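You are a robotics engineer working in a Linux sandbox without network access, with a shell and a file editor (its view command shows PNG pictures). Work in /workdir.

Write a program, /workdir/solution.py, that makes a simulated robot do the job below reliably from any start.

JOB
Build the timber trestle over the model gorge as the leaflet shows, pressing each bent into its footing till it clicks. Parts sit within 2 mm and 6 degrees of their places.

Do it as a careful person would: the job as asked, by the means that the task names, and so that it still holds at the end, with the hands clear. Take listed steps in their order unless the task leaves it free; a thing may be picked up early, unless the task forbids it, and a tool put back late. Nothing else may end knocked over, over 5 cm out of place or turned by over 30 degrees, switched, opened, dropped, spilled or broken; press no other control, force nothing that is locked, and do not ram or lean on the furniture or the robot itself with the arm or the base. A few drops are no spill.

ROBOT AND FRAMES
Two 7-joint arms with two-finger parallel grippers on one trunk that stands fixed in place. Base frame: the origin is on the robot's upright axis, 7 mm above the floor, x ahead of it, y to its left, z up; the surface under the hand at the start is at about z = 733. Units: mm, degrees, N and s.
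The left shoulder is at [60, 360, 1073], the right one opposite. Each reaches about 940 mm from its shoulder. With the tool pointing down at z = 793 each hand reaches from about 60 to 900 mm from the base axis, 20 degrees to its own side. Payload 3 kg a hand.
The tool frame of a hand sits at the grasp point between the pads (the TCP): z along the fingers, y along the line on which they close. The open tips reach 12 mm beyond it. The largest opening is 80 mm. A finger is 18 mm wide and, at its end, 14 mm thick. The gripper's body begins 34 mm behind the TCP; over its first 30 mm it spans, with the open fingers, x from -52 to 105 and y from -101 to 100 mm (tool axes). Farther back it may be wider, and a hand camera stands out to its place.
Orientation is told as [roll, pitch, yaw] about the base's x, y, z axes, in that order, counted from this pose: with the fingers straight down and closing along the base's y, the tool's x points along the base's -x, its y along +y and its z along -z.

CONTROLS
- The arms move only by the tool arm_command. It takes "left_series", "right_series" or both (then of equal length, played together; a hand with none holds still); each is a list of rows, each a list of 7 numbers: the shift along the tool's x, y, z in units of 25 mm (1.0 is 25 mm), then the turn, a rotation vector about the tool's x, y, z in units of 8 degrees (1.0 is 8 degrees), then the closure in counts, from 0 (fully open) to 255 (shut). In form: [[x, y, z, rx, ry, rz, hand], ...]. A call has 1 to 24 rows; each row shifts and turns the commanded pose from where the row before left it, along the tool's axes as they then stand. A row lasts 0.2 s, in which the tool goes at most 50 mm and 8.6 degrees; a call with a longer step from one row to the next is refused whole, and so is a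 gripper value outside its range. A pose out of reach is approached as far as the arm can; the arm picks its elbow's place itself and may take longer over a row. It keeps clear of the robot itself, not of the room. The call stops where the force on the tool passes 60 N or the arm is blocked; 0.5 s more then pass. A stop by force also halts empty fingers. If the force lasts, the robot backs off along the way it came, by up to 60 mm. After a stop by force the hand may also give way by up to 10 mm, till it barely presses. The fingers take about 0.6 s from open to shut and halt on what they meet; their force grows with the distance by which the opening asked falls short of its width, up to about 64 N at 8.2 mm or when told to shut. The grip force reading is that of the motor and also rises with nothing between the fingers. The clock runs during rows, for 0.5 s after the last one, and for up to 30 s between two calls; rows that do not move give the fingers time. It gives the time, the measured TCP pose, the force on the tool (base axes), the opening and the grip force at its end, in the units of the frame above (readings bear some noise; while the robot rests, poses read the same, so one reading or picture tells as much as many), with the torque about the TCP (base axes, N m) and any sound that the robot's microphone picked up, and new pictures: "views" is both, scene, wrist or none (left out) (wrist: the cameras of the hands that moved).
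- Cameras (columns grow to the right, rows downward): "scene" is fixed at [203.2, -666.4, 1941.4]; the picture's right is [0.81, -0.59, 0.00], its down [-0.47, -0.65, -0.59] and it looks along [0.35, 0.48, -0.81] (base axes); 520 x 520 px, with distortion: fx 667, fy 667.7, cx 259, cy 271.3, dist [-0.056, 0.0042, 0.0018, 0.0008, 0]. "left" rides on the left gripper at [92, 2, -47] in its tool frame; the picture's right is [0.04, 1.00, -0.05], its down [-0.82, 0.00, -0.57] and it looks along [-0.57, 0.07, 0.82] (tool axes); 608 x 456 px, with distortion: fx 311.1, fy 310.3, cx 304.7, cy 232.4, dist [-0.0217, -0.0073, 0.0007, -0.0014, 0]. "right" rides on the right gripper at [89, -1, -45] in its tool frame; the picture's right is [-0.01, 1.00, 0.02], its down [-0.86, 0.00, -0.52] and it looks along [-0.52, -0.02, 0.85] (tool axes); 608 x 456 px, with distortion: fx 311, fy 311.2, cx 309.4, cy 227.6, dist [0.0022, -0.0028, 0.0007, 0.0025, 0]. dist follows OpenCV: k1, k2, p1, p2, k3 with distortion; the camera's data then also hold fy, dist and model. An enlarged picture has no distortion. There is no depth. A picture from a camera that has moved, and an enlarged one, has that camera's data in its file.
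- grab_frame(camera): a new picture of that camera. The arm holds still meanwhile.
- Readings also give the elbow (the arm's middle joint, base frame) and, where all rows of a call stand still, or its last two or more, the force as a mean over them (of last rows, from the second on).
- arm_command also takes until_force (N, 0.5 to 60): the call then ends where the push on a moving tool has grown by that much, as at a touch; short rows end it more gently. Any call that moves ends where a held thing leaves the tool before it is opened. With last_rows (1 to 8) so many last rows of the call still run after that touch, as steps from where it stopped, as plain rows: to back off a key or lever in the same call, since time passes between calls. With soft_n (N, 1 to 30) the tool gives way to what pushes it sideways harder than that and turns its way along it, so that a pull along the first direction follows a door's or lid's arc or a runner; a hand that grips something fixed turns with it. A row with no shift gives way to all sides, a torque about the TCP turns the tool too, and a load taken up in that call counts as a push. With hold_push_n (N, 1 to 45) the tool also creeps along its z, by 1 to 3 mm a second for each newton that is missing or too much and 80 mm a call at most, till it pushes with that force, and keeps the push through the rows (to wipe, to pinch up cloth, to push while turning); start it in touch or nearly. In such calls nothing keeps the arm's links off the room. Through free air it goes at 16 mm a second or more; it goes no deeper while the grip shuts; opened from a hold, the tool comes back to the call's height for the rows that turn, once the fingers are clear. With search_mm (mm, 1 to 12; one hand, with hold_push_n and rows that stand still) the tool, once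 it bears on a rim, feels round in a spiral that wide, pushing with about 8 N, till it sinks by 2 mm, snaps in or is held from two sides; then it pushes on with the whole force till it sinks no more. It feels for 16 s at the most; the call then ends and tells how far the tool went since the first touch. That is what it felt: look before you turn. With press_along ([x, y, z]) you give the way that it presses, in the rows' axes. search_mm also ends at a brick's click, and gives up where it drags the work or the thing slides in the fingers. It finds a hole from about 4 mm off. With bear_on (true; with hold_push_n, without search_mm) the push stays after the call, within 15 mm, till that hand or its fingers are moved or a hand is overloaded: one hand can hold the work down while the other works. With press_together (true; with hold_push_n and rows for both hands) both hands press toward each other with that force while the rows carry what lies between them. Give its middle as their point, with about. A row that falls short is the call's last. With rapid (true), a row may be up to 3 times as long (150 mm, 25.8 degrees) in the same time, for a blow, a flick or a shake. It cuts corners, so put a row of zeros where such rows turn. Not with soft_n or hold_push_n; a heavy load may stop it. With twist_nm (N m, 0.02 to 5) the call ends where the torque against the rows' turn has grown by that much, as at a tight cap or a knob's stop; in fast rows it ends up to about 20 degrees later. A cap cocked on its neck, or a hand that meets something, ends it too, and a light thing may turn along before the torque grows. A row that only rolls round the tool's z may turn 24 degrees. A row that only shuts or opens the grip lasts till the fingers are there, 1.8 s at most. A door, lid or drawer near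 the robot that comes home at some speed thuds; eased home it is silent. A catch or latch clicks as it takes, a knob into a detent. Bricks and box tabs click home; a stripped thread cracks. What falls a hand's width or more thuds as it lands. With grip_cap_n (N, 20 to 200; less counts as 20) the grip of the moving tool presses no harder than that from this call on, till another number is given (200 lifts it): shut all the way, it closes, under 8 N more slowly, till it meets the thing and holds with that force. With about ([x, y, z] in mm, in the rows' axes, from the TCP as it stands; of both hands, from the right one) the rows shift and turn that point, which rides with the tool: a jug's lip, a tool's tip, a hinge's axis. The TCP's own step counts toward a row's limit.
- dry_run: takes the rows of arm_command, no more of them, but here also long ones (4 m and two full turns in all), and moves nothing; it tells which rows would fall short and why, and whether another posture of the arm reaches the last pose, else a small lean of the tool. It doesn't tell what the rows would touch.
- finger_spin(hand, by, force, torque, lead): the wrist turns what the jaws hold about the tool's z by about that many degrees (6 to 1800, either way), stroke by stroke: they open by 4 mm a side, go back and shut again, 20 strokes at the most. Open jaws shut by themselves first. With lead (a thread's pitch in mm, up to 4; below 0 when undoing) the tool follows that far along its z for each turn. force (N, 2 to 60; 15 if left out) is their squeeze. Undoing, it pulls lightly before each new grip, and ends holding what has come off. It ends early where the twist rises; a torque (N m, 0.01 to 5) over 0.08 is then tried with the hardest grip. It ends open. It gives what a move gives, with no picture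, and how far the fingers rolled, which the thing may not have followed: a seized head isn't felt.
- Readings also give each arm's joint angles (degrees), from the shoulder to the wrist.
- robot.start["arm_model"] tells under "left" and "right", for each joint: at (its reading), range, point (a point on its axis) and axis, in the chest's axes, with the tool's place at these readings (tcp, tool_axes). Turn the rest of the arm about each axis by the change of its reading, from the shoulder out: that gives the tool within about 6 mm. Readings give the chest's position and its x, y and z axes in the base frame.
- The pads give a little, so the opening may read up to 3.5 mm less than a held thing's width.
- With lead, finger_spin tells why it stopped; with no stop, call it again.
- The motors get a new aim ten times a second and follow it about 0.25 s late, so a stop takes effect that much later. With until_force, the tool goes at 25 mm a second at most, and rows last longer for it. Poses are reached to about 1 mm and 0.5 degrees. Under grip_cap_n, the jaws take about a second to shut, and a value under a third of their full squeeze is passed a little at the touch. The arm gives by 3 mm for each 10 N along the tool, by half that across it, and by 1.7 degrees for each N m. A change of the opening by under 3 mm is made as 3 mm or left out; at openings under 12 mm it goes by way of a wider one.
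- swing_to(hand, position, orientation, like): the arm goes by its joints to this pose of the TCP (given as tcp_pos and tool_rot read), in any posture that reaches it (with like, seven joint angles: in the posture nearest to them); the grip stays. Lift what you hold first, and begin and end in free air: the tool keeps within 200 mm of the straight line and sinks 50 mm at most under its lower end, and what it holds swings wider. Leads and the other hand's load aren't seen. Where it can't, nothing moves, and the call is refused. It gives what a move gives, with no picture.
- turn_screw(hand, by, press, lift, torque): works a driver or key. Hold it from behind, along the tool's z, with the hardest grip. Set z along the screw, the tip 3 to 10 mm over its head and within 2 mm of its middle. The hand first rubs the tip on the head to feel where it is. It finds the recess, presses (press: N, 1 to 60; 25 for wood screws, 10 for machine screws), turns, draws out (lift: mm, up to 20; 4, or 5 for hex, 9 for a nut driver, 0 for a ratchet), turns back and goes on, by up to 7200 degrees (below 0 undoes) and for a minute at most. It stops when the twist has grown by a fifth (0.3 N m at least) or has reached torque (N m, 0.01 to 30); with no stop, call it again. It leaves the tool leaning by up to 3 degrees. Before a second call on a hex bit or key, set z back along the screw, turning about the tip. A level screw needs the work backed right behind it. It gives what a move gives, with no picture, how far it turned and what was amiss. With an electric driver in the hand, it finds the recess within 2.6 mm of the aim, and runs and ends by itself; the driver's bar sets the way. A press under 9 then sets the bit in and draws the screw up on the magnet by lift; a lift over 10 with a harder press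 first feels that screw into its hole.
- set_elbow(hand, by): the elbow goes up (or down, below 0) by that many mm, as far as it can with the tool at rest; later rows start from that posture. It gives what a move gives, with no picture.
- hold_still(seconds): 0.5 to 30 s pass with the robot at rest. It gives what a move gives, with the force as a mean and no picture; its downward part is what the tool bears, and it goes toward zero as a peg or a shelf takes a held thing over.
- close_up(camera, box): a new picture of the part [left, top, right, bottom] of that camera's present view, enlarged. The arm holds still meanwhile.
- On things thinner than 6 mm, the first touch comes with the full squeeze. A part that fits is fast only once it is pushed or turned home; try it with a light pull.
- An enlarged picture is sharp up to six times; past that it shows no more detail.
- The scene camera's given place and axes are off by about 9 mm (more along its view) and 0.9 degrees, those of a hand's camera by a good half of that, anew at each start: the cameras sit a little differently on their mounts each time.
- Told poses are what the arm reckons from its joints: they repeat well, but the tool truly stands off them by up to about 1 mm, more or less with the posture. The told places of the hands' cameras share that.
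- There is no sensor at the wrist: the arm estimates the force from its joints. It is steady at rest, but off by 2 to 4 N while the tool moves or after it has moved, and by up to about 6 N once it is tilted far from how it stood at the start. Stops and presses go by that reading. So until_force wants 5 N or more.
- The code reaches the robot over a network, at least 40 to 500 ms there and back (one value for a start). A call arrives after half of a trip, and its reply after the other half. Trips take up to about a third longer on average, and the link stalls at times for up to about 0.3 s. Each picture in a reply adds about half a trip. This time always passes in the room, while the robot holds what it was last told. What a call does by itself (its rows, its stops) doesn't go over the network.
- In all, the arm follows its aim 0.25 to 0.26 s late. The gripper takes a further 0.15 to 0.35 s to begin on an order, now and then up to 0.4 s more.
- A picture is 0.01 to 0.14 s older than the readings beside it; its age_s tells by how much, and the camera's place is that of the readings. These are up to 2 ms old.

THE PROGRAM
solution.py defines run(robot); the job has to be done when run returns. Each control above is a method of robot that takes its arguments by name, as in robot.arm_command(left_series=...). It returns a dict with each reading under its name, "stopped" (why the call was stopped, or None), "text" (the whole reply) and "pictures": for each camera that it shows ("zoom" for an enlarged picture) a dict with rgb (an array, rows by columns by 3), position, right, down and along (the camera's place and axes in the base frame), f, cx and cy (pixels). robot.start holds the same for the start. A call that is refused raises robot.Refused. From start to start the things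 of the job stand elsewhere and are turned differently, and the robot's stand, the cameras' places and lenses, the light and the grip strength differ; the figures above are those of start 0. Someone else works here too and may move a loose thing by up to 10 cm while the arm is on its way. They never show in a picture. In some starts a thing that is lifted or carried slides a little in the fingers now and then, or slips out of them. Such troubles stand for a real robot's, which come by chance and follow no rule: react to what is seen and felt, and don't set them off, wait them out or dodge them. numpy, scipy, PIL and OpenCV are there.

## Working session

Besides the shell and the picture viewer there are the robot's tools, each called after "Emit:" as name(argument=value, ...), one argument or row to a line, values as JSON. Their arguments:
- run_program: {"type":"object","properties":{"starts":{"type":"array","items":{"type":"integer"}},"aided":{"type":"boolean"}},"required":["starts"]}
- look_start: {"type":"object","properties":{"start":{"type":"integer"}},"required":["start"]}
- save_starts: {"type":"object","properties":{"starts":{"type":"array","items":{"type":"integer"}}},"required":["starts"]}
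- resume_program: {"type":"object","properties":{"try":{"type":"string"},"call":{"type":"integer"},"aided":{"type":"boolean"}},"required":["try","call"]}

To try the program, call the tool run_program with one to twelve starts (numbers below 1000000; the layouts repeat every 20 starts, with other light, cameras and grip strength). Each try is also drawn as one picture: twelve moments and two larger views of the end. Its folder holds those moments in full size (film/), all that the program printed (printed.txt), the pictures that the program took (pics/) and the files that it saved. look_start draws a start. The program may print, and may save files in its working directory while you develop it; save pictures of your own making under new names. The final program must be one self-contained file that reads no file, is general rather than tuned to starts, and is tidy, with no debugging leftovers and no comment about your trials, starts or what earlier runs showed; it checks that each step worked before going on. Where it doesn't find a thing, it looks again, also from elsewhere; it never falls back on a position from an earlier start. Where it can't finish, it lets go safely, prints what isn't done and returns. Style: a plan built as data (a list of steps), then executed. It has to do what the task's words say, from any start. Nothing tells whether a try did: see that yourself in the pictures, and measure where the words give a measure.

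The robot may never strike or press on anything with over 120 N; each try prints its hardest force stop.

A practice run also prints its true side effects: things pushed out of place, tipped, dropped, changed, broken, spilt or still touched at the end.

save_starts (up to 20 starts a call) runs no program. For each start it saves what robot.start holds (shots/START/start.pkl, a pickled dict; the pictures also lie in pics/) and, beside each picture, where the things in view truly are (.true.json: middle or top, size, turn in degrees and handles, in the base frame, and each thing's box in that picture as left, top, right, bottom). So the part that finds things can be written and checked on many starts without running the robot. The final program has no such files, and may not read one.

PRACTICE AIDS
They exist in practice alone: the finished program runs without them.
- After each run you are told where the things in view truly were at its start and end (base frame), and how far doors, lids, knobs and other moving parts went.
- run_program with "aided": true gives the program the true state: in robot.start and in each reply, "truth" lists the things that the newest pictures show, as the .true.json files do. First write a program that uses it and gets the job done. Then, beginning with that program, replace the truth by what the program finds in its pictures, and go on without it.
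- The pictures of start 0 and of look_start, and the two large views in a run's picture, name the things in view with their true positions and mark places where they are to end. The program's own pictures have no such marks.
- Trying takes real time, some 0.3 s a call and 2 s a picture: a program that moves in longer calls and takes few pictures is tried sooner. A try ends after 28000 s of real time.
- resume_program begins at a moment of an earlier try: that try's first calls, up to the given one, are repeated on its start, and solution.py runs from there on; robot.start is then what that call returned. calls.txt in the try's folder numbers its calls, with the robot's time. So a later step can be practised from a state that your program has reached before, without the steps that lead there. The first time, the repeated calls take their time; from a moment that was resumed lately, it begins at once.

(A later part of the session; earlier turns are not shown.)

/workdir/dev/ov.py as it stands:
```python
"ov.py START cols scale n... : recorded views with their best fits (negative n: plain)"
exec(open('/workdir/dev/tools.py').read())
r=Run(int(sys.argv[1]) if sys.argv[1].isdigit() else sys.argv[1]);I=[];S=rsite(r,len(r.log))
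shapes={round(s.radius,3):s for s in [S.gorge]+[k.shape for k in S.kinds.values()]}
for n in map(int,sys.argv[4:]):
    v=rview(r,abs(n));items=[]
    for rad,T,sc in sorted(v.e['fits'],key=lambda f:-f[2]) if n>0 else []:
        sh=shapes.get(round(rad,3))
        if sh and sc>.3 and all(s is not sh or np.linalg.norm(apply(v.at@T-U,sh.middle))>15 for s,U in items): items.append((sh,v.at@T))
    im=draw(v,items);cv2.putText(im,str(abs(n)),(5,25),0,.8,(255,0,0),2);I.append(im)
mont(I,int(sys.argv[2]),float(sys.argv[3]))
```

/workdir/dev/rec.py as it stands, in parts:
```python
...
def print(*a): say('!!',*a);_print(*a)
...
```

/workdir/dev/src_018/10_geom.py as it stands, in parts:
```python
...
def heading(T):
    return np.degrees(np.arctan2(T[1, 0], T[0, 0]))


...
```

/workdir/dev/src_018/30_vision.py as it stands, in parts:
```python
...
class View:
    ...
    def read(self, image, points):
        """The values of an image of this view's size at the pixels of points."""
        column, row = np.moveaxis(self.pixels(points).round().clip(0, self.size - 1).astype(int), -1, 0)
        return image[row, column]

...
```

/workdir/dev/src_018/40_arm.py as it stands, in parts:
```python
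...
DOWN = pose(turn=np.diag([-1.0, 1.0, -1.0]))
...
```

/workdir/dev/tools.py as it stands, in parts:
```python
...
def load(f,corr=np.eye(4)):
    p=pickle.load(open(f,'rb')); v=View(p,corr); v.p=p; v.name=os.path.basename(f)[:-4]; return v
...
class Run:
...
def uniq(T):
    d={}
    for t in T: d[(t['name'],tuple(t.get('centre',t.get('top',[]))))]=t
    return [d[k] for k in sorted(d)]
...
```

```bash
cd /workdir && grep -v -e settle -e align -e ' press' runs/018_start0/log.txt | cut -c1-200 | sed 's/  */ /g' | head -190
```

```text
[ 11 43] gorge [712.81 12.68 745.49] 5.628712318385236 0.9344159870545566 [0.45, 0.93, 0.96, 0.96, 0.96, 0.98, 0.88, 0.94, 0.9, 0.93, 0.9]
[ 18 104] found track[635, 5, 757]L0:0.90 strin[631, -226, 751]L0:0.83 strin[685, -220, 751]L0:0.79 strin[739, -214, 751]L0:0.85 mediu[713, 300, 774]L0:0.70 tall [621, 200, 780]L0:0.56 mediu[712, 
[ 18 106] STEP clear the track in the middle
[ 21 128] found track[635, 4, 757]L0:0.78 platf[491, -78, 741]L0:0.73
[ 21 134] GRASP track left 45 from [635. 4. 757.] 0 [ -0. 0. -84.] [ 0. 0. -84.] 31 12 to [496. 120. 732.] 0
[ 22 137] pregrasp 50 [-0.17 -0.07 0.08 0.01 -0. 0.02] 0.85
[ 22 141] closed [ 0.3 -0.02 -0.44] 29.4 30.8 [ 1.7 -0.2 0.1]
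[ 22 154] set down [ 0.16 -0.23 0.13] 29.4
[ 22 156] STEP clear the abutment on the right
[ 22 156] STEP clear the stringer on the right
[ 25 169] found strin[685, -219, 751]L0:0.83 strin[631, -225, 751]L0:0.83
[ 28 181] found strin[739, -214, 751]L0:0.76 strin[685, -219, 751]L0:0.74 abutm[792, -231, 755]L0:0.78
[ 28 182] STEP clear the platform on the right
[ 28 182] STEP fit the tall bent in the middle
[ 31 201] found tall [621, 200, 781]L0:0.72 short[615, 228, 765]L0:0.72
[ 31 202] GRASP tall bent left 1 from [621. 200. 781.] 0 [-0. -0. 3.] [-0. 0. 6.] 7 12 to [713. 13. 757.] 0
[ 32 206] pregrasp 50 [ 0.13 0.47 0.04 0.15 -0.06 0.17] 0.9
[ 32 213] closed [-0.07 -0.2 0.04] 5.9 7.5 [1.2 0. 1.2]
[ 32 224] watcher [-137.77 -288.67 247.88] [35.18 -6.78 63.72]
[ 34 227] in hand [-0.36 0.25 -0.44 0.19 0.34 -0.28] [0.48 0.89] [948, 615] off [ 0.19 0.11 16.38] [-0.09 0.47 0.12]
[ 36 233] in hand [ 0.09 0.3 -0.23 0.05 -0.01 -0.26] [0.51 0.87] [924, 658] off [0.15 0.01 5.44] [ 0.48 -0.13 0.09]
[ 36 238] touch [ 0.4 -0.2 1.72] [0.13 0.18 0.13] [2. 0.2 1.8] 0
[ 38 243] in hand [ 0.01 0.3 -0.02 0.01 -0.02 -0.01] [0.49 0.91] [935, 586] off [ 0.06 -0.2 1.32] [ 0.16 0.14 -0.13]
[ 38 270] STEP fit the medium bent on the right
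[ 41 281] found mediu[713, 300, 774]L0:0.79 mediu[713, 247, 774]L1:0.74
[ 41 283] GRASP medium bent left 2 from [713. 300. 774.] 0 [-0. 0. -7.] [-0. 0. 6.] 7 12 to [717. -34. 770.] 0
[ 42 289] pregrasp 50 [ 0.09 0.45 0.06 0.07 -0.11 0.02] 0.88
[ 42 296] closed [-0.42 -0. 0.04] 6.2 7.5 [ 1.3 -0.7 -0.6]
[ 42 312] watcher [-237.09 -322.76 280.23] [ 32.55 -15.33 47.93]
[ 44 317] in hand [ 0.33 0.43 -0.02 -0.12 -0.09 0.05] [0.37 0.82] [747, 397] off [-0.19 -0.29 17.12] [-0.07 -0.27 -0.23]
[ 46 326] in hand [ 0.4 0.24 -0.09 -0.1 -0.09 0.11] [0.46 0.78] [731, 393] off [-0.12 -0.37 7.23] [-0.07 -0.29 -0.29]
[ 46 331] touch [-0.05 -0.03 0.99] [-0.07 -0.25 0.26] [1.6 0.9 0.3] 0
[ 48 337] in hand [ 0.28 0.32 -0.28 -0.26 -0.09 0.12] [0.43 0.67] [729, 398] off [ 0.22 -0.12 1.51] [ 0.1 -0.28 0.21]
[ 48 366] STEP fit the medium bent on the left
[ 48 366] GRASP medium bent left 1 from [713. 247. 774.] 1 [-0. -0. 3.] [-0. 0. 6.] 7 12 to [708. 59. 770.] 0
[ 49 368] pregrasp 50 [-0.11 0.73 0.02 0.39 0.02 0.01] 0.88
[ 49 372] closed [0.33 0.21 0.06] 6.2 7.5 [ 1.3 0.2 -0.6]
[ 49 379] ** MOVE right None [ 563.5 -158.1 1038.1] [ 565.88 -159.31 1036.26] [ 32.55 -15.33 47.93] [-0.6 0.2 0.1] 80.0 []
[ 49 379] watcher [-236.97 -228.61 279.84] [ 32.55 -15.33 47.93]
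[ 51 383] in hand [ 0.51 0.07 -0.59 0.29 0.39 0.02] [0.42 0.8 ] [742, 403] off [-1.35 0.06 17.1 ] [-0.29 0.37 -0.11]
[ 53 392] in hand [ 0.28 0.31 -0.48 0.17 0.27 0.03] [0.48 0.74] [725, 403] off [ 0.55 -0.36 6.29] [ 0.24 -0.02 -0.12]
[ 53 396] touch [ 0.5 -0.16 1.7 ] [ 0.24 -0.03 -0.16] [ 1. 0.4 -0.8] 0
[ 55 401] in hand [-0.05 0.33 -0.09 0.19 0.44 -0.04] [0.45 0.76] [723, 402] off [ 0.23 -0.06 1.31] [ 0.19 0.14 -0.04]
[ 55 427] STEP fit the short bent on the right
[ 55 428] GRASP short bent left 7 from [615. 228. 765.] 0 [ 1. -5. 6.] [ 1. -5. 6.] 7 12 to [722. -80. 788.] 0
[ 56 429] pregrasp 50 [ 0.15 0.25 0.11 -0.27 -0.17 0.01] 0.84
[ 56 435] closed [ 0.11 -0.03 0.28] 6.2 7.5 [ 1. -0.6 1.2]
[ 56 444] watcher [-138.27 -382.21 261.33] [35.18 -6.78 63.72]
[ 58 446] in hand [-0.26 0.26 0.11 0.44 -0.69 -0.49] [0.46 0.85] [393, 380] off [ 0.84 0.01 14.09] [-0.39 -0.54 0.48]
[ 60 453] in hand [-0.27 0.28 0.13 0.61 -0.41 -0.35] [0.39 0.83] [383, 376] off [-0.01 -0.21 5.92] [-0.13 0.38 -0.17]
[ 60 457] touch [0.3 0.18 1.25] [-0.08 0.37 0.32] [0.8 0.4 1. ] 0
[ 62 462] in hand [-0.75 0.34 -1.22 0.69 -0.71 -0.25] [0.43 0.77] [352, 343] off [ 0.38 -0.11 2.71] [-0.14 0.07 0.2 ]
[ 62 487] STEP fit the short bent on the left
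[ 65 496] found short[598, 294, 765]L0:0.73
[ 65 497] GRASP short bent left 1 from [598. 294. 765.] 0 [ 0. -0. -5.] [-0. 0. 6.] 7 12 to [704. 106. 788.] 0
[ 66 500] pregrasp 50 [ 0.01 0.15 -0.02 -0.16 -0.11 0.04] 0.94
[ 66 505] closed [0.18 0.56 0.18] 6.2 7.5 [0.5 0.9 0.4]
[ 66 513] watcher [-138.08 -195.3 263.21] [35.18 -6.78 63.72]
[ 68 517] in hand [ 0.04 0.23 -0.55 0.83 0.87 -0.17] [0.49 0.78] [388, 345] off [-0.06 -0.36 16.6 ] [-1.09 0.83 0.16]
[ 70 527] in hand [ 0.43 -0.05 -0.5 0.08 0.04 -0.18] [0.53 0.66] [322, 349] off [0.27 0.17 6.31] [ 0.96 -0.8 0.19]
[ 72 533] in hand [ 0.47 -0.11 -0.5 0.06 -0.1 -0.13] [0.5 0.8] [329, 348] off [-0.13 -0.38 6. ] [ 0.17 -0.38 -0.38]
[ 72 538] touch [ 0.56 -0.11 1.34] [-0.16 -0.04 0.1 ] [1. 0.6 0.8] 0
[ 74 543] in hand [ 0.41 0.17 -0.16 0.57 0.51 -0.08] [0.51 0.76] [251, 346] off [ 0.17 -0.25 1.21] [-0.79 0.5 0.09]
[ 74 561] STEP fit the abutment on the left
[ 77 575] found abutm[792, -232, 755]L1:0.75
[ 77 577] GRASP abutment right 16 from [ 792. -232. 755.] 1 [-11. -10. 128.] [ 2. -15. 186.] 19 12 to [700. 142. 807.] 0
[ 78 579] pregrasp 50 [ 0.41 1.21 0.04 -0.1 0.21 -0.57] 0.65
[ 78 583] closed [-0.24 -0.16 -0.05] 17.7 18.7 [-1. 2.2 0.2]
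[ 78 593] watcher [-253.21 390.34 295.27] [-22.65 -22.05 -44.07]
[ 80 595] in hand [ 0.34 0.31 0.71 -0.27 1.17 0.34] [0.61 0.88] [130, 132] off [ 2.25 -0.19 14.45] [-0.46 -1.33 -0.62]
[ 82 600] in hand [ 0.49 0.09 0.63 -0.08 1.02 1.09] [0.65 0.88] [130, 132] off [ 0.33 -0.26 5.73] [ 0.32 0.24 -0.76]
[ 82 604] touch [0.25 0.43 1.02] [ 0.22 -0.17 -0.3 ] [-0.3 1.4 0.5] 0
[ 84 607] in hand [ 0.73 0.33 0.88 -0.4 1.21 0.41] [0.66 0.85] [129, 133] off [ 0.22 -0.24 0.72] [-0.47 -0.46 0.24]
[ 86 613] CHECK [ 0.33 -0.09 0.2 0.87 0.82 -0.12] [0.67 0.75] [0.22 0.61]
[ 86 613] STEP fit the abutment on the right
[ 89 626] found abutm[873, -280, 742]L1:0.76
[ 89 627] GRASP abutment right 16 from [ 873. -280. 742.] 1 [ 7. -13. 28.] [14. 1. 96.] 39 12 to [ 726. -117. 807.] 0
[ 90 631] pregrasp 50 [ 0.3 -0.32 -0.38 0.28 -0.66 -0.02] 0.95
[ 90 636] closed [ 0.08 0.01 -0.08] 38.4 39.2 [-2.5 0.5 -0.5]
[ 90 646] watcher [-80.4 180.34 270.7 ] [-30.74 -7.55 -73.72]
[ 92 648] in hand [ 0.47 -0.35 -0.05 -0.23 1. -0.49] [0.66 0.88] [176, 196] off [-0.48 -0.92 14.38] [-0.98 0.16 0.47]
[ 94 652] in hand [ 0.61 -0.45 -0.18 -0.11 1.09 -0.2 ] [0.67 0.91] [171, 196] off [-0.49 -0.66 6.47] [-0.36 0.24 -0.34]
[ 94 655] touch [-0.32 -0.32 0.89] [ 0.17 -0.12 0.14] [-0.5 1.1 1.5] 0
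[ 96 659] in hand [ 0.18 -0.81 -0.11 0.04 1.23 -0.11] [0.58 0.94] [125, 192] off [0.07 0.15 0.56] [-0.08 -0.19 0.05]
[ 98 664] CHECK [-0.49 0.05 0.37 -0.79 -0.38 -0.36] [0.65 0.94] [0.44 0.62]
[ 98 664] STEP fit the stringer on the left
[ 98 667] GRASP stringer right 19 from [ 685. -219. 751.] 0 [ 0. -0. 96.] [ 0. 0. 96.] 24 12 to [704. 106. 824.] 0
[ 99 669] pregrasp 50 [0.29 0.62 0.35 0.08 0.03 0.04] 0.87
[ 99 673] closed [-0.26 0.45 -0.17] 23.2 24.3 [-0.1 0.8 -0.8]
[ 99 682] watcher [-79.92 404.14 285.85] [-30.74 -7.55 -73.72]
[101 684] in hand [ 0.85 -0.78 0.07 -0.24 2.27 -0.13] [0.92 0.5 ] [599, 431] off [ 0.28 -0.89 15.39] [-2.42 0.04 0.41]
[103 690] in hand [ 0.68 -0.58 0.1 -0.3 2.35 -0.12] [0.93 0.71] [597, 434] off [-0.64 0.25 4.55] [-0.33 0.02 0.42]
[103 693] touch [0.22 0.38 0.59] [ 0.01 -0.1 -0.02] [0.4 2. 0.3] 0
[105 696] in hand [ 0.55 -0.85 0.35 -0.25 2.33 -0.11] [0.92 0.7 ] [585, 395] off [0.31 0.26 0.23] [-0.15 -0.01 -0.04]
[107 701] CHECK [ 0.05 0.11 0.22 -0.22 -0.19 1.83] [0.9 0.72] [0.11 0.44]
[107 701] STEP fit the stringer in the middle
[107 704] GRASP stringer right 15 from [ 739. -214. 751.] 0 [ 0. -0. 96.] [ 0. 0. 96.] 24 12 to [713. 13. 824.] 0
[108 706] pregrasp 50 [ 0.37 0.52 0.07 -0.22 -0.02 -0.03] 0.84
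[108 710] closed [ 0.2 -0.16 -0.13] 22.9 24.3 [1.4 2.5 1. ]
[108 719] watcher [-78.94 310.7 284.75] [-30.74 -7.55 -73.72]
[110 721] in hand [ 0.44 -0.6 -0.66 -0.11 -0.48 -0.6 ] [0.93 0.61] [594, 381] off [ 0.78 0.03 15.99] [ 0.26 -0.13 0.56]
[112 727] in hand [ 0.48 -0.53 -0.15 -0.01 -0.55 -0.97] [0.93 0.46] [560, 381] off [-0.24 -0.52 4.42] [-0.04 0.06 0.42]
[112 730] touch [-0.26 0.11 0.51] [ 0.13 -0.07 -0.06] [0.1 0.9 0.9] 0
[114 734] in hand [ 0.25 -0.71 -0.34 -0.03 -0.63 -0.48] [0.93 0.58] [533, 345] off [-0.02 -0.03 0.56] [ 0.04 0.08 -0.56]
[116 740] CHECK [ 0. -0.06 0.49 0. -0.16 -0.63] [0.93 0.62] [0.07 0.53]
[116 740] STEP fit the stringer on the right
[116 742] GRASP stringer right 15 from [ 631. -225. 751.] 0 [ 0. -0. 96.] [ 0. 0. 96.] 24 12 to [722. -80. 824.] 0
[117 744] pregrasp 50 [ 0.44 0.76 0.34 -0.03 0.01 -0.12] 0.82
[117 748] closed [-0.12 -0.03 -0.38] 22.9 24.3 [-0.8 1.6 0.8]
[117 757] watcher [ 4.17 270.8 309.83] [-32.47 4.51 -82.89]
[119 759] in hand [ 0.59 -1.13 -0.6 0.02 -0.32 0.4 ] [0.85 0.71] [338, 624] off [ 0.69 -0. 15.9 ] [ 0.02 -0.09 -0.21]
[121 764] in hand [ 0.76 -0.67 0.55 0.31 -0.11 0.42] [0.51 0.63] [225, 621] off [-0.89 0.15 3.94] [-0.15 -0.39 -0.24]
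[123 770] in hand [ 0.34 -0.88 0.8 0.19 -0.07 0.4 ] [0.55 0.68] [232, 620] off [0.01 0.39 4.6 ] [-0.6 -0. 0.28]
[123 774] touch [ 0.22 0.72 -0.4 ] [-0.14 0.3 0.27] [0.2 0.7 1.7] 0
[125 779] in hand [ 2.02 -0.86 0.1 0.19 -0.41 0.24] [0.8 0.55] [200, 622] off [-0.02 -0.87 0.01] [0.1 0.33 0.12]
[127 788] CHECK [ 0.03 0.14 0.32 0.02 1.07 -0.19] [0.89 0.66] [0.16 0.64]
[127 788] STEP fit the track in the middle
[130 801] found track[496, 121, 736]L0:0.87
[130 802] GRASP track left 15 from [496. 121. 736.] 0 [ -0. 0. -84.] [ 0. 0. -84.] 31 12 to [713. 13. 832.] 0
[131 805] pregrasp 50 [-0.19 -0.02 0.1 0.02 0. -0.01] 0.94
[131 811] closed [-0.56 0.02 -0.14] 29.4 30.8 [-0.2 -0.6 0.5]
[131 816] !! Setback (fit the track in the middle): it slipped in the fingers.
[133 830] board [-0.52 -0.39 0. -0. 0. -0.03] 0.86
[136 840] found track[495, 120, 736]L0:0.84
[136 841] GRASP track left 15 from [495. 120. 736.] 0 [ -0. 0. -84.] [ 0. 0. -84.] 31 12 to [713. 13. 832.] 0
[137 844] pregrasp 50 [-0.04 -0. 0.12 0.01 0. -0.01] 0.95
[137 848] closed [-0.57 0.32 -0.18] 29.4 30.8 [2.3 0.2 0.2]
[137 857] watcher [-391.9 -137.26 355.62] [ 21.52 -29.29 16.14]
[140 861] in hand [-0.19 0.7 -0.35 0.17 0.09 0.21] [0.56 0.46 0.89] [346, 229, 306] off [ 0.77 0.18 25.3 ] [-0.04 0.13 0.13]
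[143 872] in hand [ 1.2 0.44 -0.29 0.15 0.11 0.25] [0.59 0.57 0.9 ] [358, 233, 308] off [-0.8 1.24 4.82] [-0.31 -0.3 0.08]
[146 879] in hand [ 1.18 0.48 -0.37 0.01 0.06 0.25] [0.5 0.71 0.89] [352, 239, 308] off [-0.01 0.24 5.17] [ 0.34 -0.32 0.05]
[146 884] touch [ 0.1 -0.03 0.27] [0.03 0.01 0.12] [1. 1. 1.5] 0
[149 892] in hand [ 1.34 0.4 -0.17 -0.42 -0.02 0.27] [0.44 0.55 0.77] [357, 238, 308] off [-0.02 -0.03 0.3 ] [-0.09 -0.46 0.04]
[152 906] CHECK [ 0.32 0.02 -0.26 -0.01 0. -0.16] [0.51 0.59 0.88] [ 0.32 -0.24]
[152 906] STEP fit the platform on the left
[152 912] ** MOVE right None [ 509.6 -182.6 975.8] [ 507.76 -182.25 973.8 ] [ -1.23 -0.11 -26.89] [-0.5 1.5 0.5] 79.7 []
[155 919] found platf[537, -209, 741]L1:0.84
[155 920] GRASP platform right 4 from [ 537. -209. 741.] 1 [ 0. -0. -14.] [-0. 1. 6.] 12 12 to [681. 57. 824.] 0
[156 924] pregrasp 50 [-0.03 -0.79 0.38 0.02 0.61 -0.14] 0.9
[156 927] closed [-0.39 0.04 0.67] 10.2 11.6 [-0.7 0.7 1. ]
[156 937] watcher [-280.49 306.5 310.69] [-22.65 -22.05 -44.07]
[158 939] in hand [ 0.47 -0.61 0.11 0.27 0.08 -0.06] [0.97 0.74] [31, 62] off [ 0.45 -0.73 13.11] [-0.2 -0.12 -0.03]
[160 944] in hand [ 0.62 -0.49 -0.04 0.41 0.61 -0.14] [0.74 0.76] [31, 62] off [-0.66 0.27 5.2 ] [0.3 0.49 0.04]
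[160 949] touch [-0.08 0.16 0.35] [-0.01 0.11 0.01] [0.3 0.5 3. ] 0
[162 957] in hand [ 0.96 -0.28 -0. 0.52 0.25 0.03] [0.71 0.9 ] [31, 63] off [-0.46 0.21 0.39] [-0.07 -0.29 -0.12]
[164 969] CHECK [ 0.05 0.32 -0.07 -0.23 0.18 -0.03] [0.83 0.82] [ 0.28 -0.01]
[164 969] STEP fit the platform on the right
[167 979] found platf[490, -77, 741]L0:0.77
[167 981] GRASP platform right 5 from [490. -77. 741.] 0 [0. 0. 4.] [-0. 0. 6.] 12 12 to [744. -31. 824.] 0
[168 984] pregrasp 50 [ 0.7 -0.28 0.43 -0.03 0.45 0.07] 0.91
[168 988] closed [ 0.62 -0.07 -0.14] 10.2 11.6 [-1.1 1.1 1.7]
[168 996] watcher [-264.17 250.85 340.04] [-22.65 -22.05 -44.07]
[170 998] in hand [ 0.19 -0.7 0.28 -0.45 0.56 -0.64] [0.78 0.8 ] [55, 65] off [-0.99 -0.11 12.6 ] [0.53 0.74 0.92]
[172 1002] in hand [ 0.08 -0.44 0.35 0.13 0.19 -0.23] [0.78 0.7 ] [9, 20] off [-0.13 -0.02 4.91] [-0.49 -0.33 -0.38]
[172 1008] touch [-0.12 0.43 0.02] [ 0.2 -0.26 0.1 ] [0.2 1.5 2.5] 0
[174 1017] in hand [ 0.28 -0.69 0.31 0.24 0.74 -0.4 ] [0.6 0.65] [5, 20] off [-0.15 -0.02 -0.09] [0.05 0.31 0.29]
[176 1030] CHECK [ 0.17 -0.39 -0.26 -0.11 0.13 0.19] [0.83 0.77] [ 0.44 -0.22]
[176 1030] STEP check the track in the middle
[176 1036] ** MOVE left None [ 589.7 184.3 1030.6] [ 588.7 182.18 1031.58] [-28.07 -14.85 -57.96] [1.3 1.8 1. ] 80.0 []
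[176 1036] watcher [-157.16 279.24 275.73] [-28.07 -14.85 -57.96]
[179 1039] CHECK [ 0. -0.43 0.47 0.04 -0.14 0. ] [0.85 0.79 0.77] [0.43 0.56]
[179 1039] STEP check the platform on the left
[179 1045] watcher [-184.26 325.96 272.37] [-28.07 -14.85 -57.96]
[181 1047] CHECK [ 0.01 0.33 0.06 -0.11 -0.31 0.13] [0.84 0.85] [0.32 0.12]
[181 1047] STEP check the platform on the right
[181 1053] watcher [-61.44 298.83 408.55] [-20.94 -0.68 -68.07]
[183 1055] CHECK [-0.14 -0.02 0.04 0.31 -0.17 0.14] [0.81 0.76] [0.11 0.11]
[183 1055] !! The trestle is built.
[183 1058] cpu 147.398936553
```

```bash
cd /workdir && cat > dev/lg.sh <<'EOF'
#!/bin/sh
# lg.sh RUNDIR_OR_START FROM TO : compact log between picture numbers
d=$(ls -d /workdir/runs/*_start$1 2>/dev/null | tail -1); [ -z "$d" ] && d=$1
grep -v -e settle -e align -e '  press' $d/log.txt | sed 's/  */ /g; s/\[ /[/g; s/ \]/]/g' | awk -v a=${2:-0} -v b=${3:-9999} '{n=substr($1,2)+0; if(n>=a&&n<=b)print}' | cut -c1-${4:-220}
EOF
chmod +x dev/lg.sh; dev/lg.sh 2 0 55; echo ...; grep -n '!!' runs/018_start2/log.txt; grep -h -e touch -e again runs/018_start[25]/log.txt | sed 's/  */ /g' | cut -c1-50 | paste - - -
```

```text
[11 46] gorge [663.56 -10.42 754.61] -2.5162452019994417 0.9866498641861379 [0.45, 0.97, 0.96, 0.94, 0.96, 0.96, 0.97, 0.96, 0.97, 0.96, 0.98]
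[18 104] found track[581, -7, 766]L0:0.83 strin[600, -249, 760]L0:0.84 strin[657, -252, 760]L0:0.83 strin[543, -247, 761]L0:0.83 tall [600, 166, 792]L0:0.72 mediu[706, 220, 785]L0:0.79 mediu[691, 255, 785]L0:0.76 short[6
[18 106] STEP clear the track in the middle
[21 130] found track[584, -3, 759]L0:0.79 tall [599, 165, 792]L0:0.55 platf[497, 0, 750]L0:0.79 platf[538, 121, 764]L1:0.75
[21 137] GRASP track right 44 from [584. -3. 759.] 0 [-0. -0. 87.] [0. -0. 87.] 33 8 to [432. 0. 741.] 0
[22 141] pregrasp 50 [0.76 -0.04 0.02 0. -0. -0.08] 0.33
[22 141] !! Setback (clear the track in the middle): it is no longer where it was.
[24 149] board [-0.59 0.89 0. -0. -0. 0.02] 0.95
[27 164] found track[583, -3, 759]L0:0.72 tall [600, 166, 792]L0:0.67 mediu[706, 219, 785]L0:0.70 mediu[691, 257, 785]L1:0.68 short[600, 247, 775]L0:0.49 platf[538, 122, 764]L0:0.87 platf[497, 2, 750]L0:0.83 abutm[808, -
[30 181] found track[581, -6, 766]L0:0.79 tall [600, 167, 792]L0:0.64 platf[538, 123, 764]L0:0.82 platf[497, 2, 750]L0:0.84
[30 187] GRASP track right 38 from [581. -6. 766.] 0 [0. 0. 87.] [-0. 0. 87.] 33 12 to [432. 0. 741.] 0
[31 191] pregrasp 50 [0.63 -0.03 0.22 0. 0. -0.04] 0.92
[31 198] closed [-0.04 -0.1 -0.52] 31.5 32.6 [-1.2 1. 0.2]
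[31 201] ** MOVE right stopped in row 1 (right hand): the held thing left the tool; the commanded pose is now the measured one [581.3 -5.4 794.8] [432.21 0.04 780.61] [-0. 0. 87.48] [-0.9 1. -1.1] 0.0 []
[31 202] !! Setback (clear the track in the middle): it slipped in the fingers.
[33 211] board [-0.37 0.79 0. -0. -0. 0.02] 0.94
[36 225] found track[582, -7, 767]L0:0.71 tall [600, 166, 792]L0:0.68 mediu[705, 219, 785]L0:0.65 short[600, 247, 775]L0:0.52 platf[538, 122, 764]L0:0.85 platf[497, 2, 750]L0:0.78 abutm[808, -242, 750]L1:0.90
[39 241] found track[582, -6, 766]L0:0.76 tall [600, 167, 792]L0:0.65 platf[538, 122, 764]L0:0.83 platf[498, 2, 750]L0:0.85
[39 246] GRASP track right 39 from [582. -6. 766.] 0 [0. 0. 87.] [-0. 0. 87.] 33 8 to [432. 0. 741.] 0
[40 250] pregrasp 50 [0.52 -0.03 0.26 -0. 0. -0.04] 0.87
[40 255] closed [0.02 -0.83 -0.58] 31.5 32.6 [0.1 1.3 0.]
[40 258] ** MOVE right stopped in row 4 (right hand): the held thing left the tool; the commanded pose is now the measured one [582.4 -6.3 866.3] [432.21 -0.02 780.66] [-0. 0. 87.48] [-0.5 1. 0.] 0.0 []
[40 259] !! Setback (clear the track in the middle): it slipped in the fingers.
[42 267] board [-0.18 0.9 0. -0. -0. 0.04] 0.95
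[45 281] found track[581, -6, 767]L0:0.71 tall [600, 166, 792]L0:0.70 mediu[705, 219, 785]L0:0.65 short[600, 247, 775]L1:0.53 platf[538, 122, 764]L0:0.85 platf[497, 2, 750]L1:0.78 abutm[808, -242, 750]L1:0.92
[48 304] found track[581, -7, 766]L0:0.80 tall [600, 167, 792]L0:0.65 platf[538, 122, 764]L0:0.80 platf[498, 2, 750]L1:0.83
[48 310] GRASP track right 38 from [581. -7. 766.] 0 [0. 0. 88.] [0. -0. 87.] 33 12 to [432. 0. 741.] 0
[49 316] pregrasp 50 [0.58 -0.02 0.22 -0. -0. 0.01] 0.92
[49 325] closed [0.11 0.31 0.25] 31.5 32.6 [-0.1 2.2 0.]
[49 338] set down [-0.21 -0.49 2.01] 31.5
[49 340] STEP clear the abutment on the right
[49 340] STEP clear the stringer on the right
[52 352] found strin[600, -249, 761]L0:0.93 strin[543, -247, 761]L0:0.93 strin[658, -252, 761]L0:0.92
[52 353] STEP clear the platform on the right
[55 366] found platf[538, 122, 764]L0:0.91
...
7:[ 22  141] !! Setback (clear the track in the middle): it is no longer where it was.
18:[ 31  202] !! Setback (clear the track in the middle): it slipped in the fingers.
27:[ 40  259] !! Setback (clear the track in the middle): it slipped in the fingers.
382:[203 1451] !! Setback (fit the platform on the left): it cannot be made out in the fingers.
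449:[238 1655] !! The trestle is built.
[ 66 433] touch [-0.38 0.18 1.67] [-0.25 -0.1 -0.0	[ 76 508] touch [ 0.2 -0.3 1.48] [0.14 0.24 0.16] 	[ 83 574] touch [ 0.2 -0.58 1.57] [0.42 0.07 0.17]
[ 90 628] touch [0.12 0.06 1.8 ] [-0.02 0.03 0.26]	[100 693] touch [ 0.15 -0.45 1.19] [ 0.21 -0.15 -0	[110 763] touch [0.1 0.26 1.11] [ 0.09 -0.29 0.3 ]
[124 824] touch [0.04 0.04 0.49] [ 0.22 -0.03 -0.0	[133 868] touch [0.66 0.38 0.46] [-0.17 0.24 0.01]	[142 911] touch [ 0.05 -0.03 0.59] [-0.06 -0.07 0.
[151 954] touch [ 0.39 0.21 -0.08] [-0.04 -0.11 0.	[165 1019] touch [ 0.72 -0.55 0.41] [-0.02 0.04 -0	[183 1145] touch [0.82 0.32 9.07] [-0.22 0.31 0.05
[193 1277] touch [-0.63 -0.35 7.68] [ 0.05 -0.2 -0	[197 1351] touch [ 0.16 -0.19 6.87] [ 0.4 -0.03 0.	[213 1537] touch [-0.02 -0.19 0.28] [-0.14 -0.25 0
[227 1607] touch [ 0.43 -0.6 0.51] [ 0.06 -0.15 0.	[ 42 263] touch [-0.89 -0.01 2.2 ] [0.1 0.02 0.06]	[ 52 360] touch [-0.2 -0.39 2.06] [ 0.1 -0.23 0. ]
[ 59 425] touch [ 0.19 -0.31 1.92] [-0.09 0.29 0.2	[ 66 492] touch [0.07 0.09 1.85] [0.08 0.02 0.04] 	[ 73 557] touch [-0.16 -0.42 2.17] [ 0.18 -0.04 -0
[ 83 632] touch [-0.07 0.18 0.78] [-0.06 -0.01 0.1	[ 95 683] touch [0.06 0.45 1.21] [-0.21 0.03 0.14]	[104 723] touch [ 0.15 -0.09 0.8 ] [-0.2 0.22 -0.0
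[113 763] touch [-0.16 -0. 0.65] [-0.07 -0.21 0.1 	[122 801] touch [ 0.35 -0.08 0.65] [ 0.07 0.03 -0.	[136 864] touch [0.82 0.55 0.85] [ 0.24 -0.1 0.03]
[136 869] again [ 0.32 -0.55 0.75] [0.28 0.2 0.13]	[150 933] touch [-0.39 0.24 0.3 ] [ 0.19 -0.05 -0.	[162 1006] touch [ 0.24 -0.08 0.02] [ 0.03 -0.01 0
```

```bash
cd /workdir && dev/lg.sh 2 55 58; dev/lg.sh 2 171 220 200; python3 dev/ov.py 2 4 0.5 175 176 177 178 182 183 184 185 192 193 202 203
```

```text
[55 366] found platf[538, 122, 764]L0:0.91
[58 377] found platf[497, 2, 750]L0:0.90
[58 378] STEP fit the tall bent in the middle
[171 1042] CHECK [0.22 0.24 -0.21 -0.03 -0.09 -0.02] [0.52 0.48 0.88] [0.32 -0.12]
[171 1042] STEP fit the platform on the left
[174 1056] found platf[539, 121, 764]L0:0.89
[174 1060] GRASP platform right 4 from [539. 121. 764.] 0 [-0. -0. 28.] [0. 0. -3.] 12 12 to [637. 40. 837.] 0
[175 1064] pregrasp 50 [-0.18 0.58 0.5 0.09 0.37 -0.04] 0.97
[175 1070] closed [0.42 0.47 -0.21] 11.0 12.2 [-0.2 1.4 1.]
[175 1088] watcher [-317.08 271.59 315.59] [-22.7 -20.77 -28.88]
[177 1093] in hand [-1.47 -0.02 -2.11 0.16 -21.9 -0.16] [0.45 0.48] [15, 27] off [7.58 0.31 18.27] [-1.19 -21.66 0.46]
[177 1109] watcher [-282.63 244.87 290.03] [-22.7 -20.77 -28.88]
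[179 1112] in hand [-0.24 -0.48 -0.03 -0.77 6.95 -0.67] [0.48 0.3] [86, 64] off [-10.34 0.99 11.43] [2.1 28.76 0.49]
[179 1121] watcher [-358.34 185.96 426.26] [-14.1 -14.3 -8.98]
[181 1124] in hand [-2. 0.08 -1.75 0.16 -12.33 -0.21] [0.44 0.46] [25, 28] off [6.84 0.07 16.88] [-2.15 -19.1 -0.15]
[181 1132] watcher [-358.15 186.86 426.72] [-9.34 -15.91 -16.89]
[183 1135] in hand [-1.89 0.08 -2.48 -0.16 -21.64 0.08] [0.46 0.5] [32, 28] off [2.7 0.24 14.59] [-0.19 -9.2 -0.29]
[183 1145] touch [0.82 0.32 9.07] [-0.22 0.31 0.05] [1.5 0.5 -0.3] 0
[183 1166] watcher [-282.12 244.66 286.29] [-22.7 -20.77 -28.88]
[185 1171] in hand [-0.32 0.01 -0.15 -0.98 7.56 -1.08] [0.49 0.27] [86, 64] off [-10.18 1.17 7.58] [1.98 29.37 1.]
[187 1189] in hand [-1.26 0.08 -2.18 -0.29 -8.54 0.29] [0.5 0.54] [16, 28] off [5.04 -0.49 9.04] [-1.46 -15.99 -0.94]
[187 1205] watcher [-357.67 185.92 426.37] [-9.34 -15.91 -16.89]
[189 1208] in hand [-1.77 -0.09 -3.07 -0.18 -18.55 0.15] [0.38 0.37] [33, 27] off [3.81 -0.43 14.51] [-0.52 -9.85 0.25]
[189 1217] watcher [-282.69 244.3 290.17] [-22.7 -20.77 -28.88]
[191 1220] in hand [-1.53 0.02 -2.82 -0.09 -21.16 -0.14] [0.5 0.44] [13, 27] off [0.82 0.5 12.76] [-0.23 -2.29 0.43]
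[193 1249] in hand [-1.71 0.24 -3.09 -0.01 -8.84 -0.64] [0.39 0.39] [32, 27] off [-2.12 0.54 8.81] [0.68 12.02 0.47]
[193 1271] ** MOVE right None [629.9 38.8 862.] [631.53 40.15 867.24] [0.44 9.08 -3.16] [-4.9 -3.2 12.2] 10.8 []
[193 1277] touch [-0.63 -0.35 7.68] [0.05 -0.2 -0.24] [-0.1 0.7 -0.5] 0
[193 1298] watcher [-358.8 185.36 421.13] [-9.34 -15.91 -16.89]
[195 1304] in hand [-1.74 -0.05 -2.69 -0.05 -6.89 0.04] [0.3 0.46] [34, 27] off [-0.97 -0.74 7.03] [0.32 2.09 -0.88]
[197 1337] in hand [-1.75 -0.03 -2.71 0.1 -6.46 -0.04] [0.52 0.41] [34, 27] off [0.18 -0.2 6.68] [-0.49 0.23 -0.05]
[197 1351] touch [0.16 -0.19 6.87] [0.4 -0.03 0.2] [0.6 0.6 -0.9] 0
[199 1362] in hand [-3.06 -0.01 -4.17 0.11 -19.13 -0.35] [0.53 0.32] [33, 27] off [5.32 -0.2 9.28] [-0.18 -12.75 0.51]
[201 1399] in hand [-2.16 -0.12 -4.72 0.4 -25.26 -0.31] [0.49 0.3] [31, 27] off [1.59 0.13 11.24] [-0.47 -6.2 0.23]
[201 1446] watcher [-383.34 95.49 425.21] [-4.85 -17.79 -1.97]
[203 1451] in hand [-2.7 0.01 -3.28 0.04 -23.41 -0.09] [0.42 0.26] [30, 27] off [-1.33 -0.06 9.76] [0.46 1.74 -0.38]
[203 1451] !! Setback (fit the platform on the left): it cannot be made out in the fingers.
[203 1474] ** MOVE right None [464.6 70.1 773.4] [465.63 70.43 786.73] [1.59 25.47 -2.83] [1.4 0.4 -0.7] 11.0 []
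[205 1486] board [0.15 1.26 0. -0. 0. -0.1] 0.86
[208 1496] found platf[463, 69, 750]L0:0.89
[208 1501] GRASP platform left 3 from [463. 69. 750.] 0 [0. -0. -47.] [0. 0. -3.] 12 12 to [637. 40. 837.] 0
[209 1504] pregrasp 50 [0.06 -1.47 0.43 -0.06 0. -0.01] 0.87
[209 1512] closed [-0.07 -0.44 -0.13] 11.0 12.2 [-0.5 2.1 0.]
[209 1521] watcher [-397.9 -143.01 345.3] [11.87 -31.81 25.07]
[211 1524] in hand [0.64 -0.29 0.48 0.12 0.55 0.13] [0.89 0.94] [64, 85] off [-1.64 -0.32 12.63] [-0.13 0.64 -0.05]
[213 1530] in hand [0.99 -0.26 0.17 -0.07 0.06 -0.25] [0.88 0.86] [67, 85] off [-0.7 0.69 5.33] [0.22 -0.54 0.32]
[213 1537] touch [-0.02 -0.19 0.28] [-0.14 -0.25 0.26] [-0.6 0.1 0.9] 0
[215 1547] in hand [0.79 -0.33 0.17 -0.01 -0.18 -0.2] [0.78 0.96] [66, 85] off [-0. -0.15 0.18] [-0.27 -0.53 0.29]
[217 1559] CHECK [-0.28 -0.39 0.17 0.06 0.08 0.08] [0.83 0.85] [0.48 0.19]
[217 1559] STEP fit the platform on the right
[220 1571] found platf[497, 0, 750]L0:0.88
[220 1573] GRASP platform left 5 from [497. 0. 750.] 0 [0. -0. -9.] [0. 0. -3.] 12 12 to [690. -61. 837.] 0
```

View /tmp/m.png

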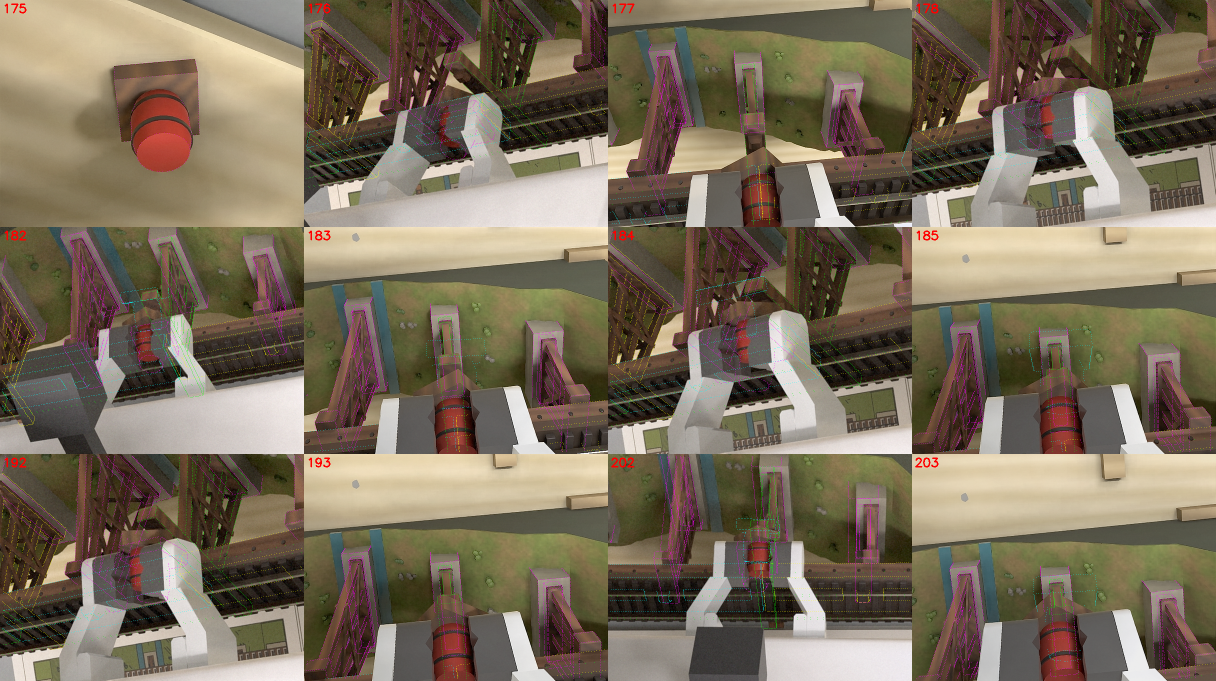

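```bash
cd /workdir && cat > dev/tr.py <<'EOF'
"tr.py START name n... : truth of things whose name contains `name` at those pictures, with the tool pose"
exec(open('/workdir/dev/tools.py').read())
r=Run(int(sys.argv[1]) if sys.argv[1].isdigit() else sys.argv[1])
for n in map(int,sys.argv[3:]):
    e=r.log[n-1]
    print(n,e['arm'],e['at'][:3,3],round(heading(e['at']@DOWN)),round(e['opening'],1),*[f"| {t.get('centre')} y{t.get('yaw')} z{t.get('foot_top_z')} {({k:v for k,v in t.items() if k not in ('name','centre','yaw','foot_top_z','box','size','camera','top','box_px','seen','picture')})}" for t in uniq(e['truth'] or []) if sys.argv[2] in t['name']])
EOF
python3 dev/tr.py 2 platform 174 175 176 177 179 181 183 185 203; grep -n -B3 -A12 '^6[0-9][0-9] ' runs/018_start2/calls.txt | head -0; python3 - <<'EOF'
import pickle
L=pickle.load(open('/workdir/runs/018_start2/log.pkl','rb'))
print(L['views'][176]['truth'][0])
EOF
```

```text
174 left [564.43  98.14 975.27] -129 80.0 | [497.0, 2.0, 752.0] y-9.0 z[743.0, 761.0] {'tilt': 0} | [538.0, 122.0, 766.0] y-153.0 z[756.0, 775.0] {'tilt': 0}
175 right [536.34 118.52 824.4 ] 27 80.0 | [497.0, 2.0, 752.0] y-9.0 z[743.0, 761.0] {'tilt': 0} | [538.0, 122.0, 766.0] y-153.0 z[756.0, 775.0] {'tilt': 0}
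176 left [ 436.37  232.48 1079.91] -26 80.0 | [497.0, 2.0, 752.0] y-9.0 z[743.0, 761.0] {'tilt': 0} | [637.0, 40.0, 861.0] y-150.0 z[852.0, 871.0] {'tilt': 0}
177 right [633.53  40.95 870.6 ] -2 11.0 | [497.0, 2.0, 752.0] y-9.0 z[743.0, 761.0] {'tilt': 0} | [637.0, 40.0, 861.0] y-150.0 z[852.0, 871.0] {'tilt': 0}
179 right [632.27  41.11 868.15] -3 11.0 | [497.0, 2.0, 752.0] y-9.0 z[743.0, 761.0] {'tilt': 0} | [633.0, 41.0, 859.0] y-148.0 z[845.0, 872.0] {'tilt': 22}
181 right [632.75  41.02 869.73] -3 11.0 | [497.0, 2.0, 752.0] y-9.0 z[743.0, 761.0] {'tilt': 0} | [638.0, 40.0, 861.0] y-150.0 z[850.0, 872.0] {'tilt': 7}
183 right [631.62  40.61 868.71] -3 11.0 | [497.0, 2.0, 752.0] y-9.0 z[743.0, 761.0] {'tilt': 0} | [633.0, 40.0, 859.0] y-150.0 z[847.0, 871.0] {'tilt': 12}
185 right [632.47  40.87 864.16] -2 11.0 | [497.0, 2.0, 752.0] y-9.0 z[743.0, 761.0] {'tilt': 0} | [633.0, 40.0, 854.0] y-148.0 z[841.0, 868.0] {'tilt': 22}
203 right [629.86  40.24 864.82] -3 11.0 | [497.0, 2.0, 752.0] y-9.0 z[743.0, 761.0] {'tilt': 0} | [629.0, 40.0, 855.0] y-134.0 z[842.0, 869.0] {'tilt': 22}
{'name': 'stone abutment', 'centre': [669.0, 127.0, 830.0], 'size': [20.0, 41.0, 18.0], 'yaw': -94.0, 'tilt': 0, 'foot_top_z': [822.0, 839.0]}
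```

```bash
cd /workdir && dev/lg.sh 7 18 18 600; python3 dev/ov.py 7 3 0.7 -12 -13 -14 -15 -16 -17; cat dev/t17.py
```

```text
[18 110] found track[660, 30, 758]L0:0.87 strin[711, -197, 760]L0:0.81 strin[657, -203, 761]L0:0.80 strin[765, -191, 760]L0:0.83 mediu[737, 302, 783]L0:0.81 mediu[721, 267, 783]L0:0.68 tall [637, 187, 790]L0:0.55 short[613, 268, 774]L0:0.69 short[613, 234, 774]L0:0.64 platf[567, 151, 750]L1:0.61 platf[650, 370, 750]L0:0.72 abutm[725, 33, 762]L90:0.63 abutm[845, -279, 750]L2:0.67
[18 111] STEP clear the track in the middle
"offline survey -> dev/siteNN.pkl"
import sys;_a=sys.argv;__name__='x';exec(open('/workdir/dev/t10.py').read())
import warnings;warnings.simplefilter('ignore')
for i in map(int,_a[1:]):
    r=Run(i);c=cal(i);site=Site(c['G'],c['s']);V=cviews(r,c,(1,7,8,9,15,16,17,18));t0=time.time()
    sc,red,L,k=leaf(site,V[-1]);site.add_leaflet(L,k)
    site.find_parts(V,site.point(-20,0),(380,580));site.find_clutter(V[1:7]);TP=trueparts(r)
    bad=[(n,t['centre'],t['tilt']) for n,T,t in TP if min([np.linalg.norm(p.middle-t['centre']) for p in site.parts if p.kind.name==n]+[999])>4]
    print(i,f'{time.time()-t0:.0f}s',len(site.parts),len(TP),' '.join(f'{p.kind.name[:2]}{p.fit.score:.2f}'+(f'L{lean(p.at):.0f}' if lean(p.at)>8 else '') for p in site.parts),bad,flush=True)
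    pickle.dump((site.at,site.scale,L,k,[(p.kind.name,p.at) for p in site.parts],site.clutter.heights.astype(np.float16)),open(f'/workdir/dev/site{i}.pkl','wb'))
```

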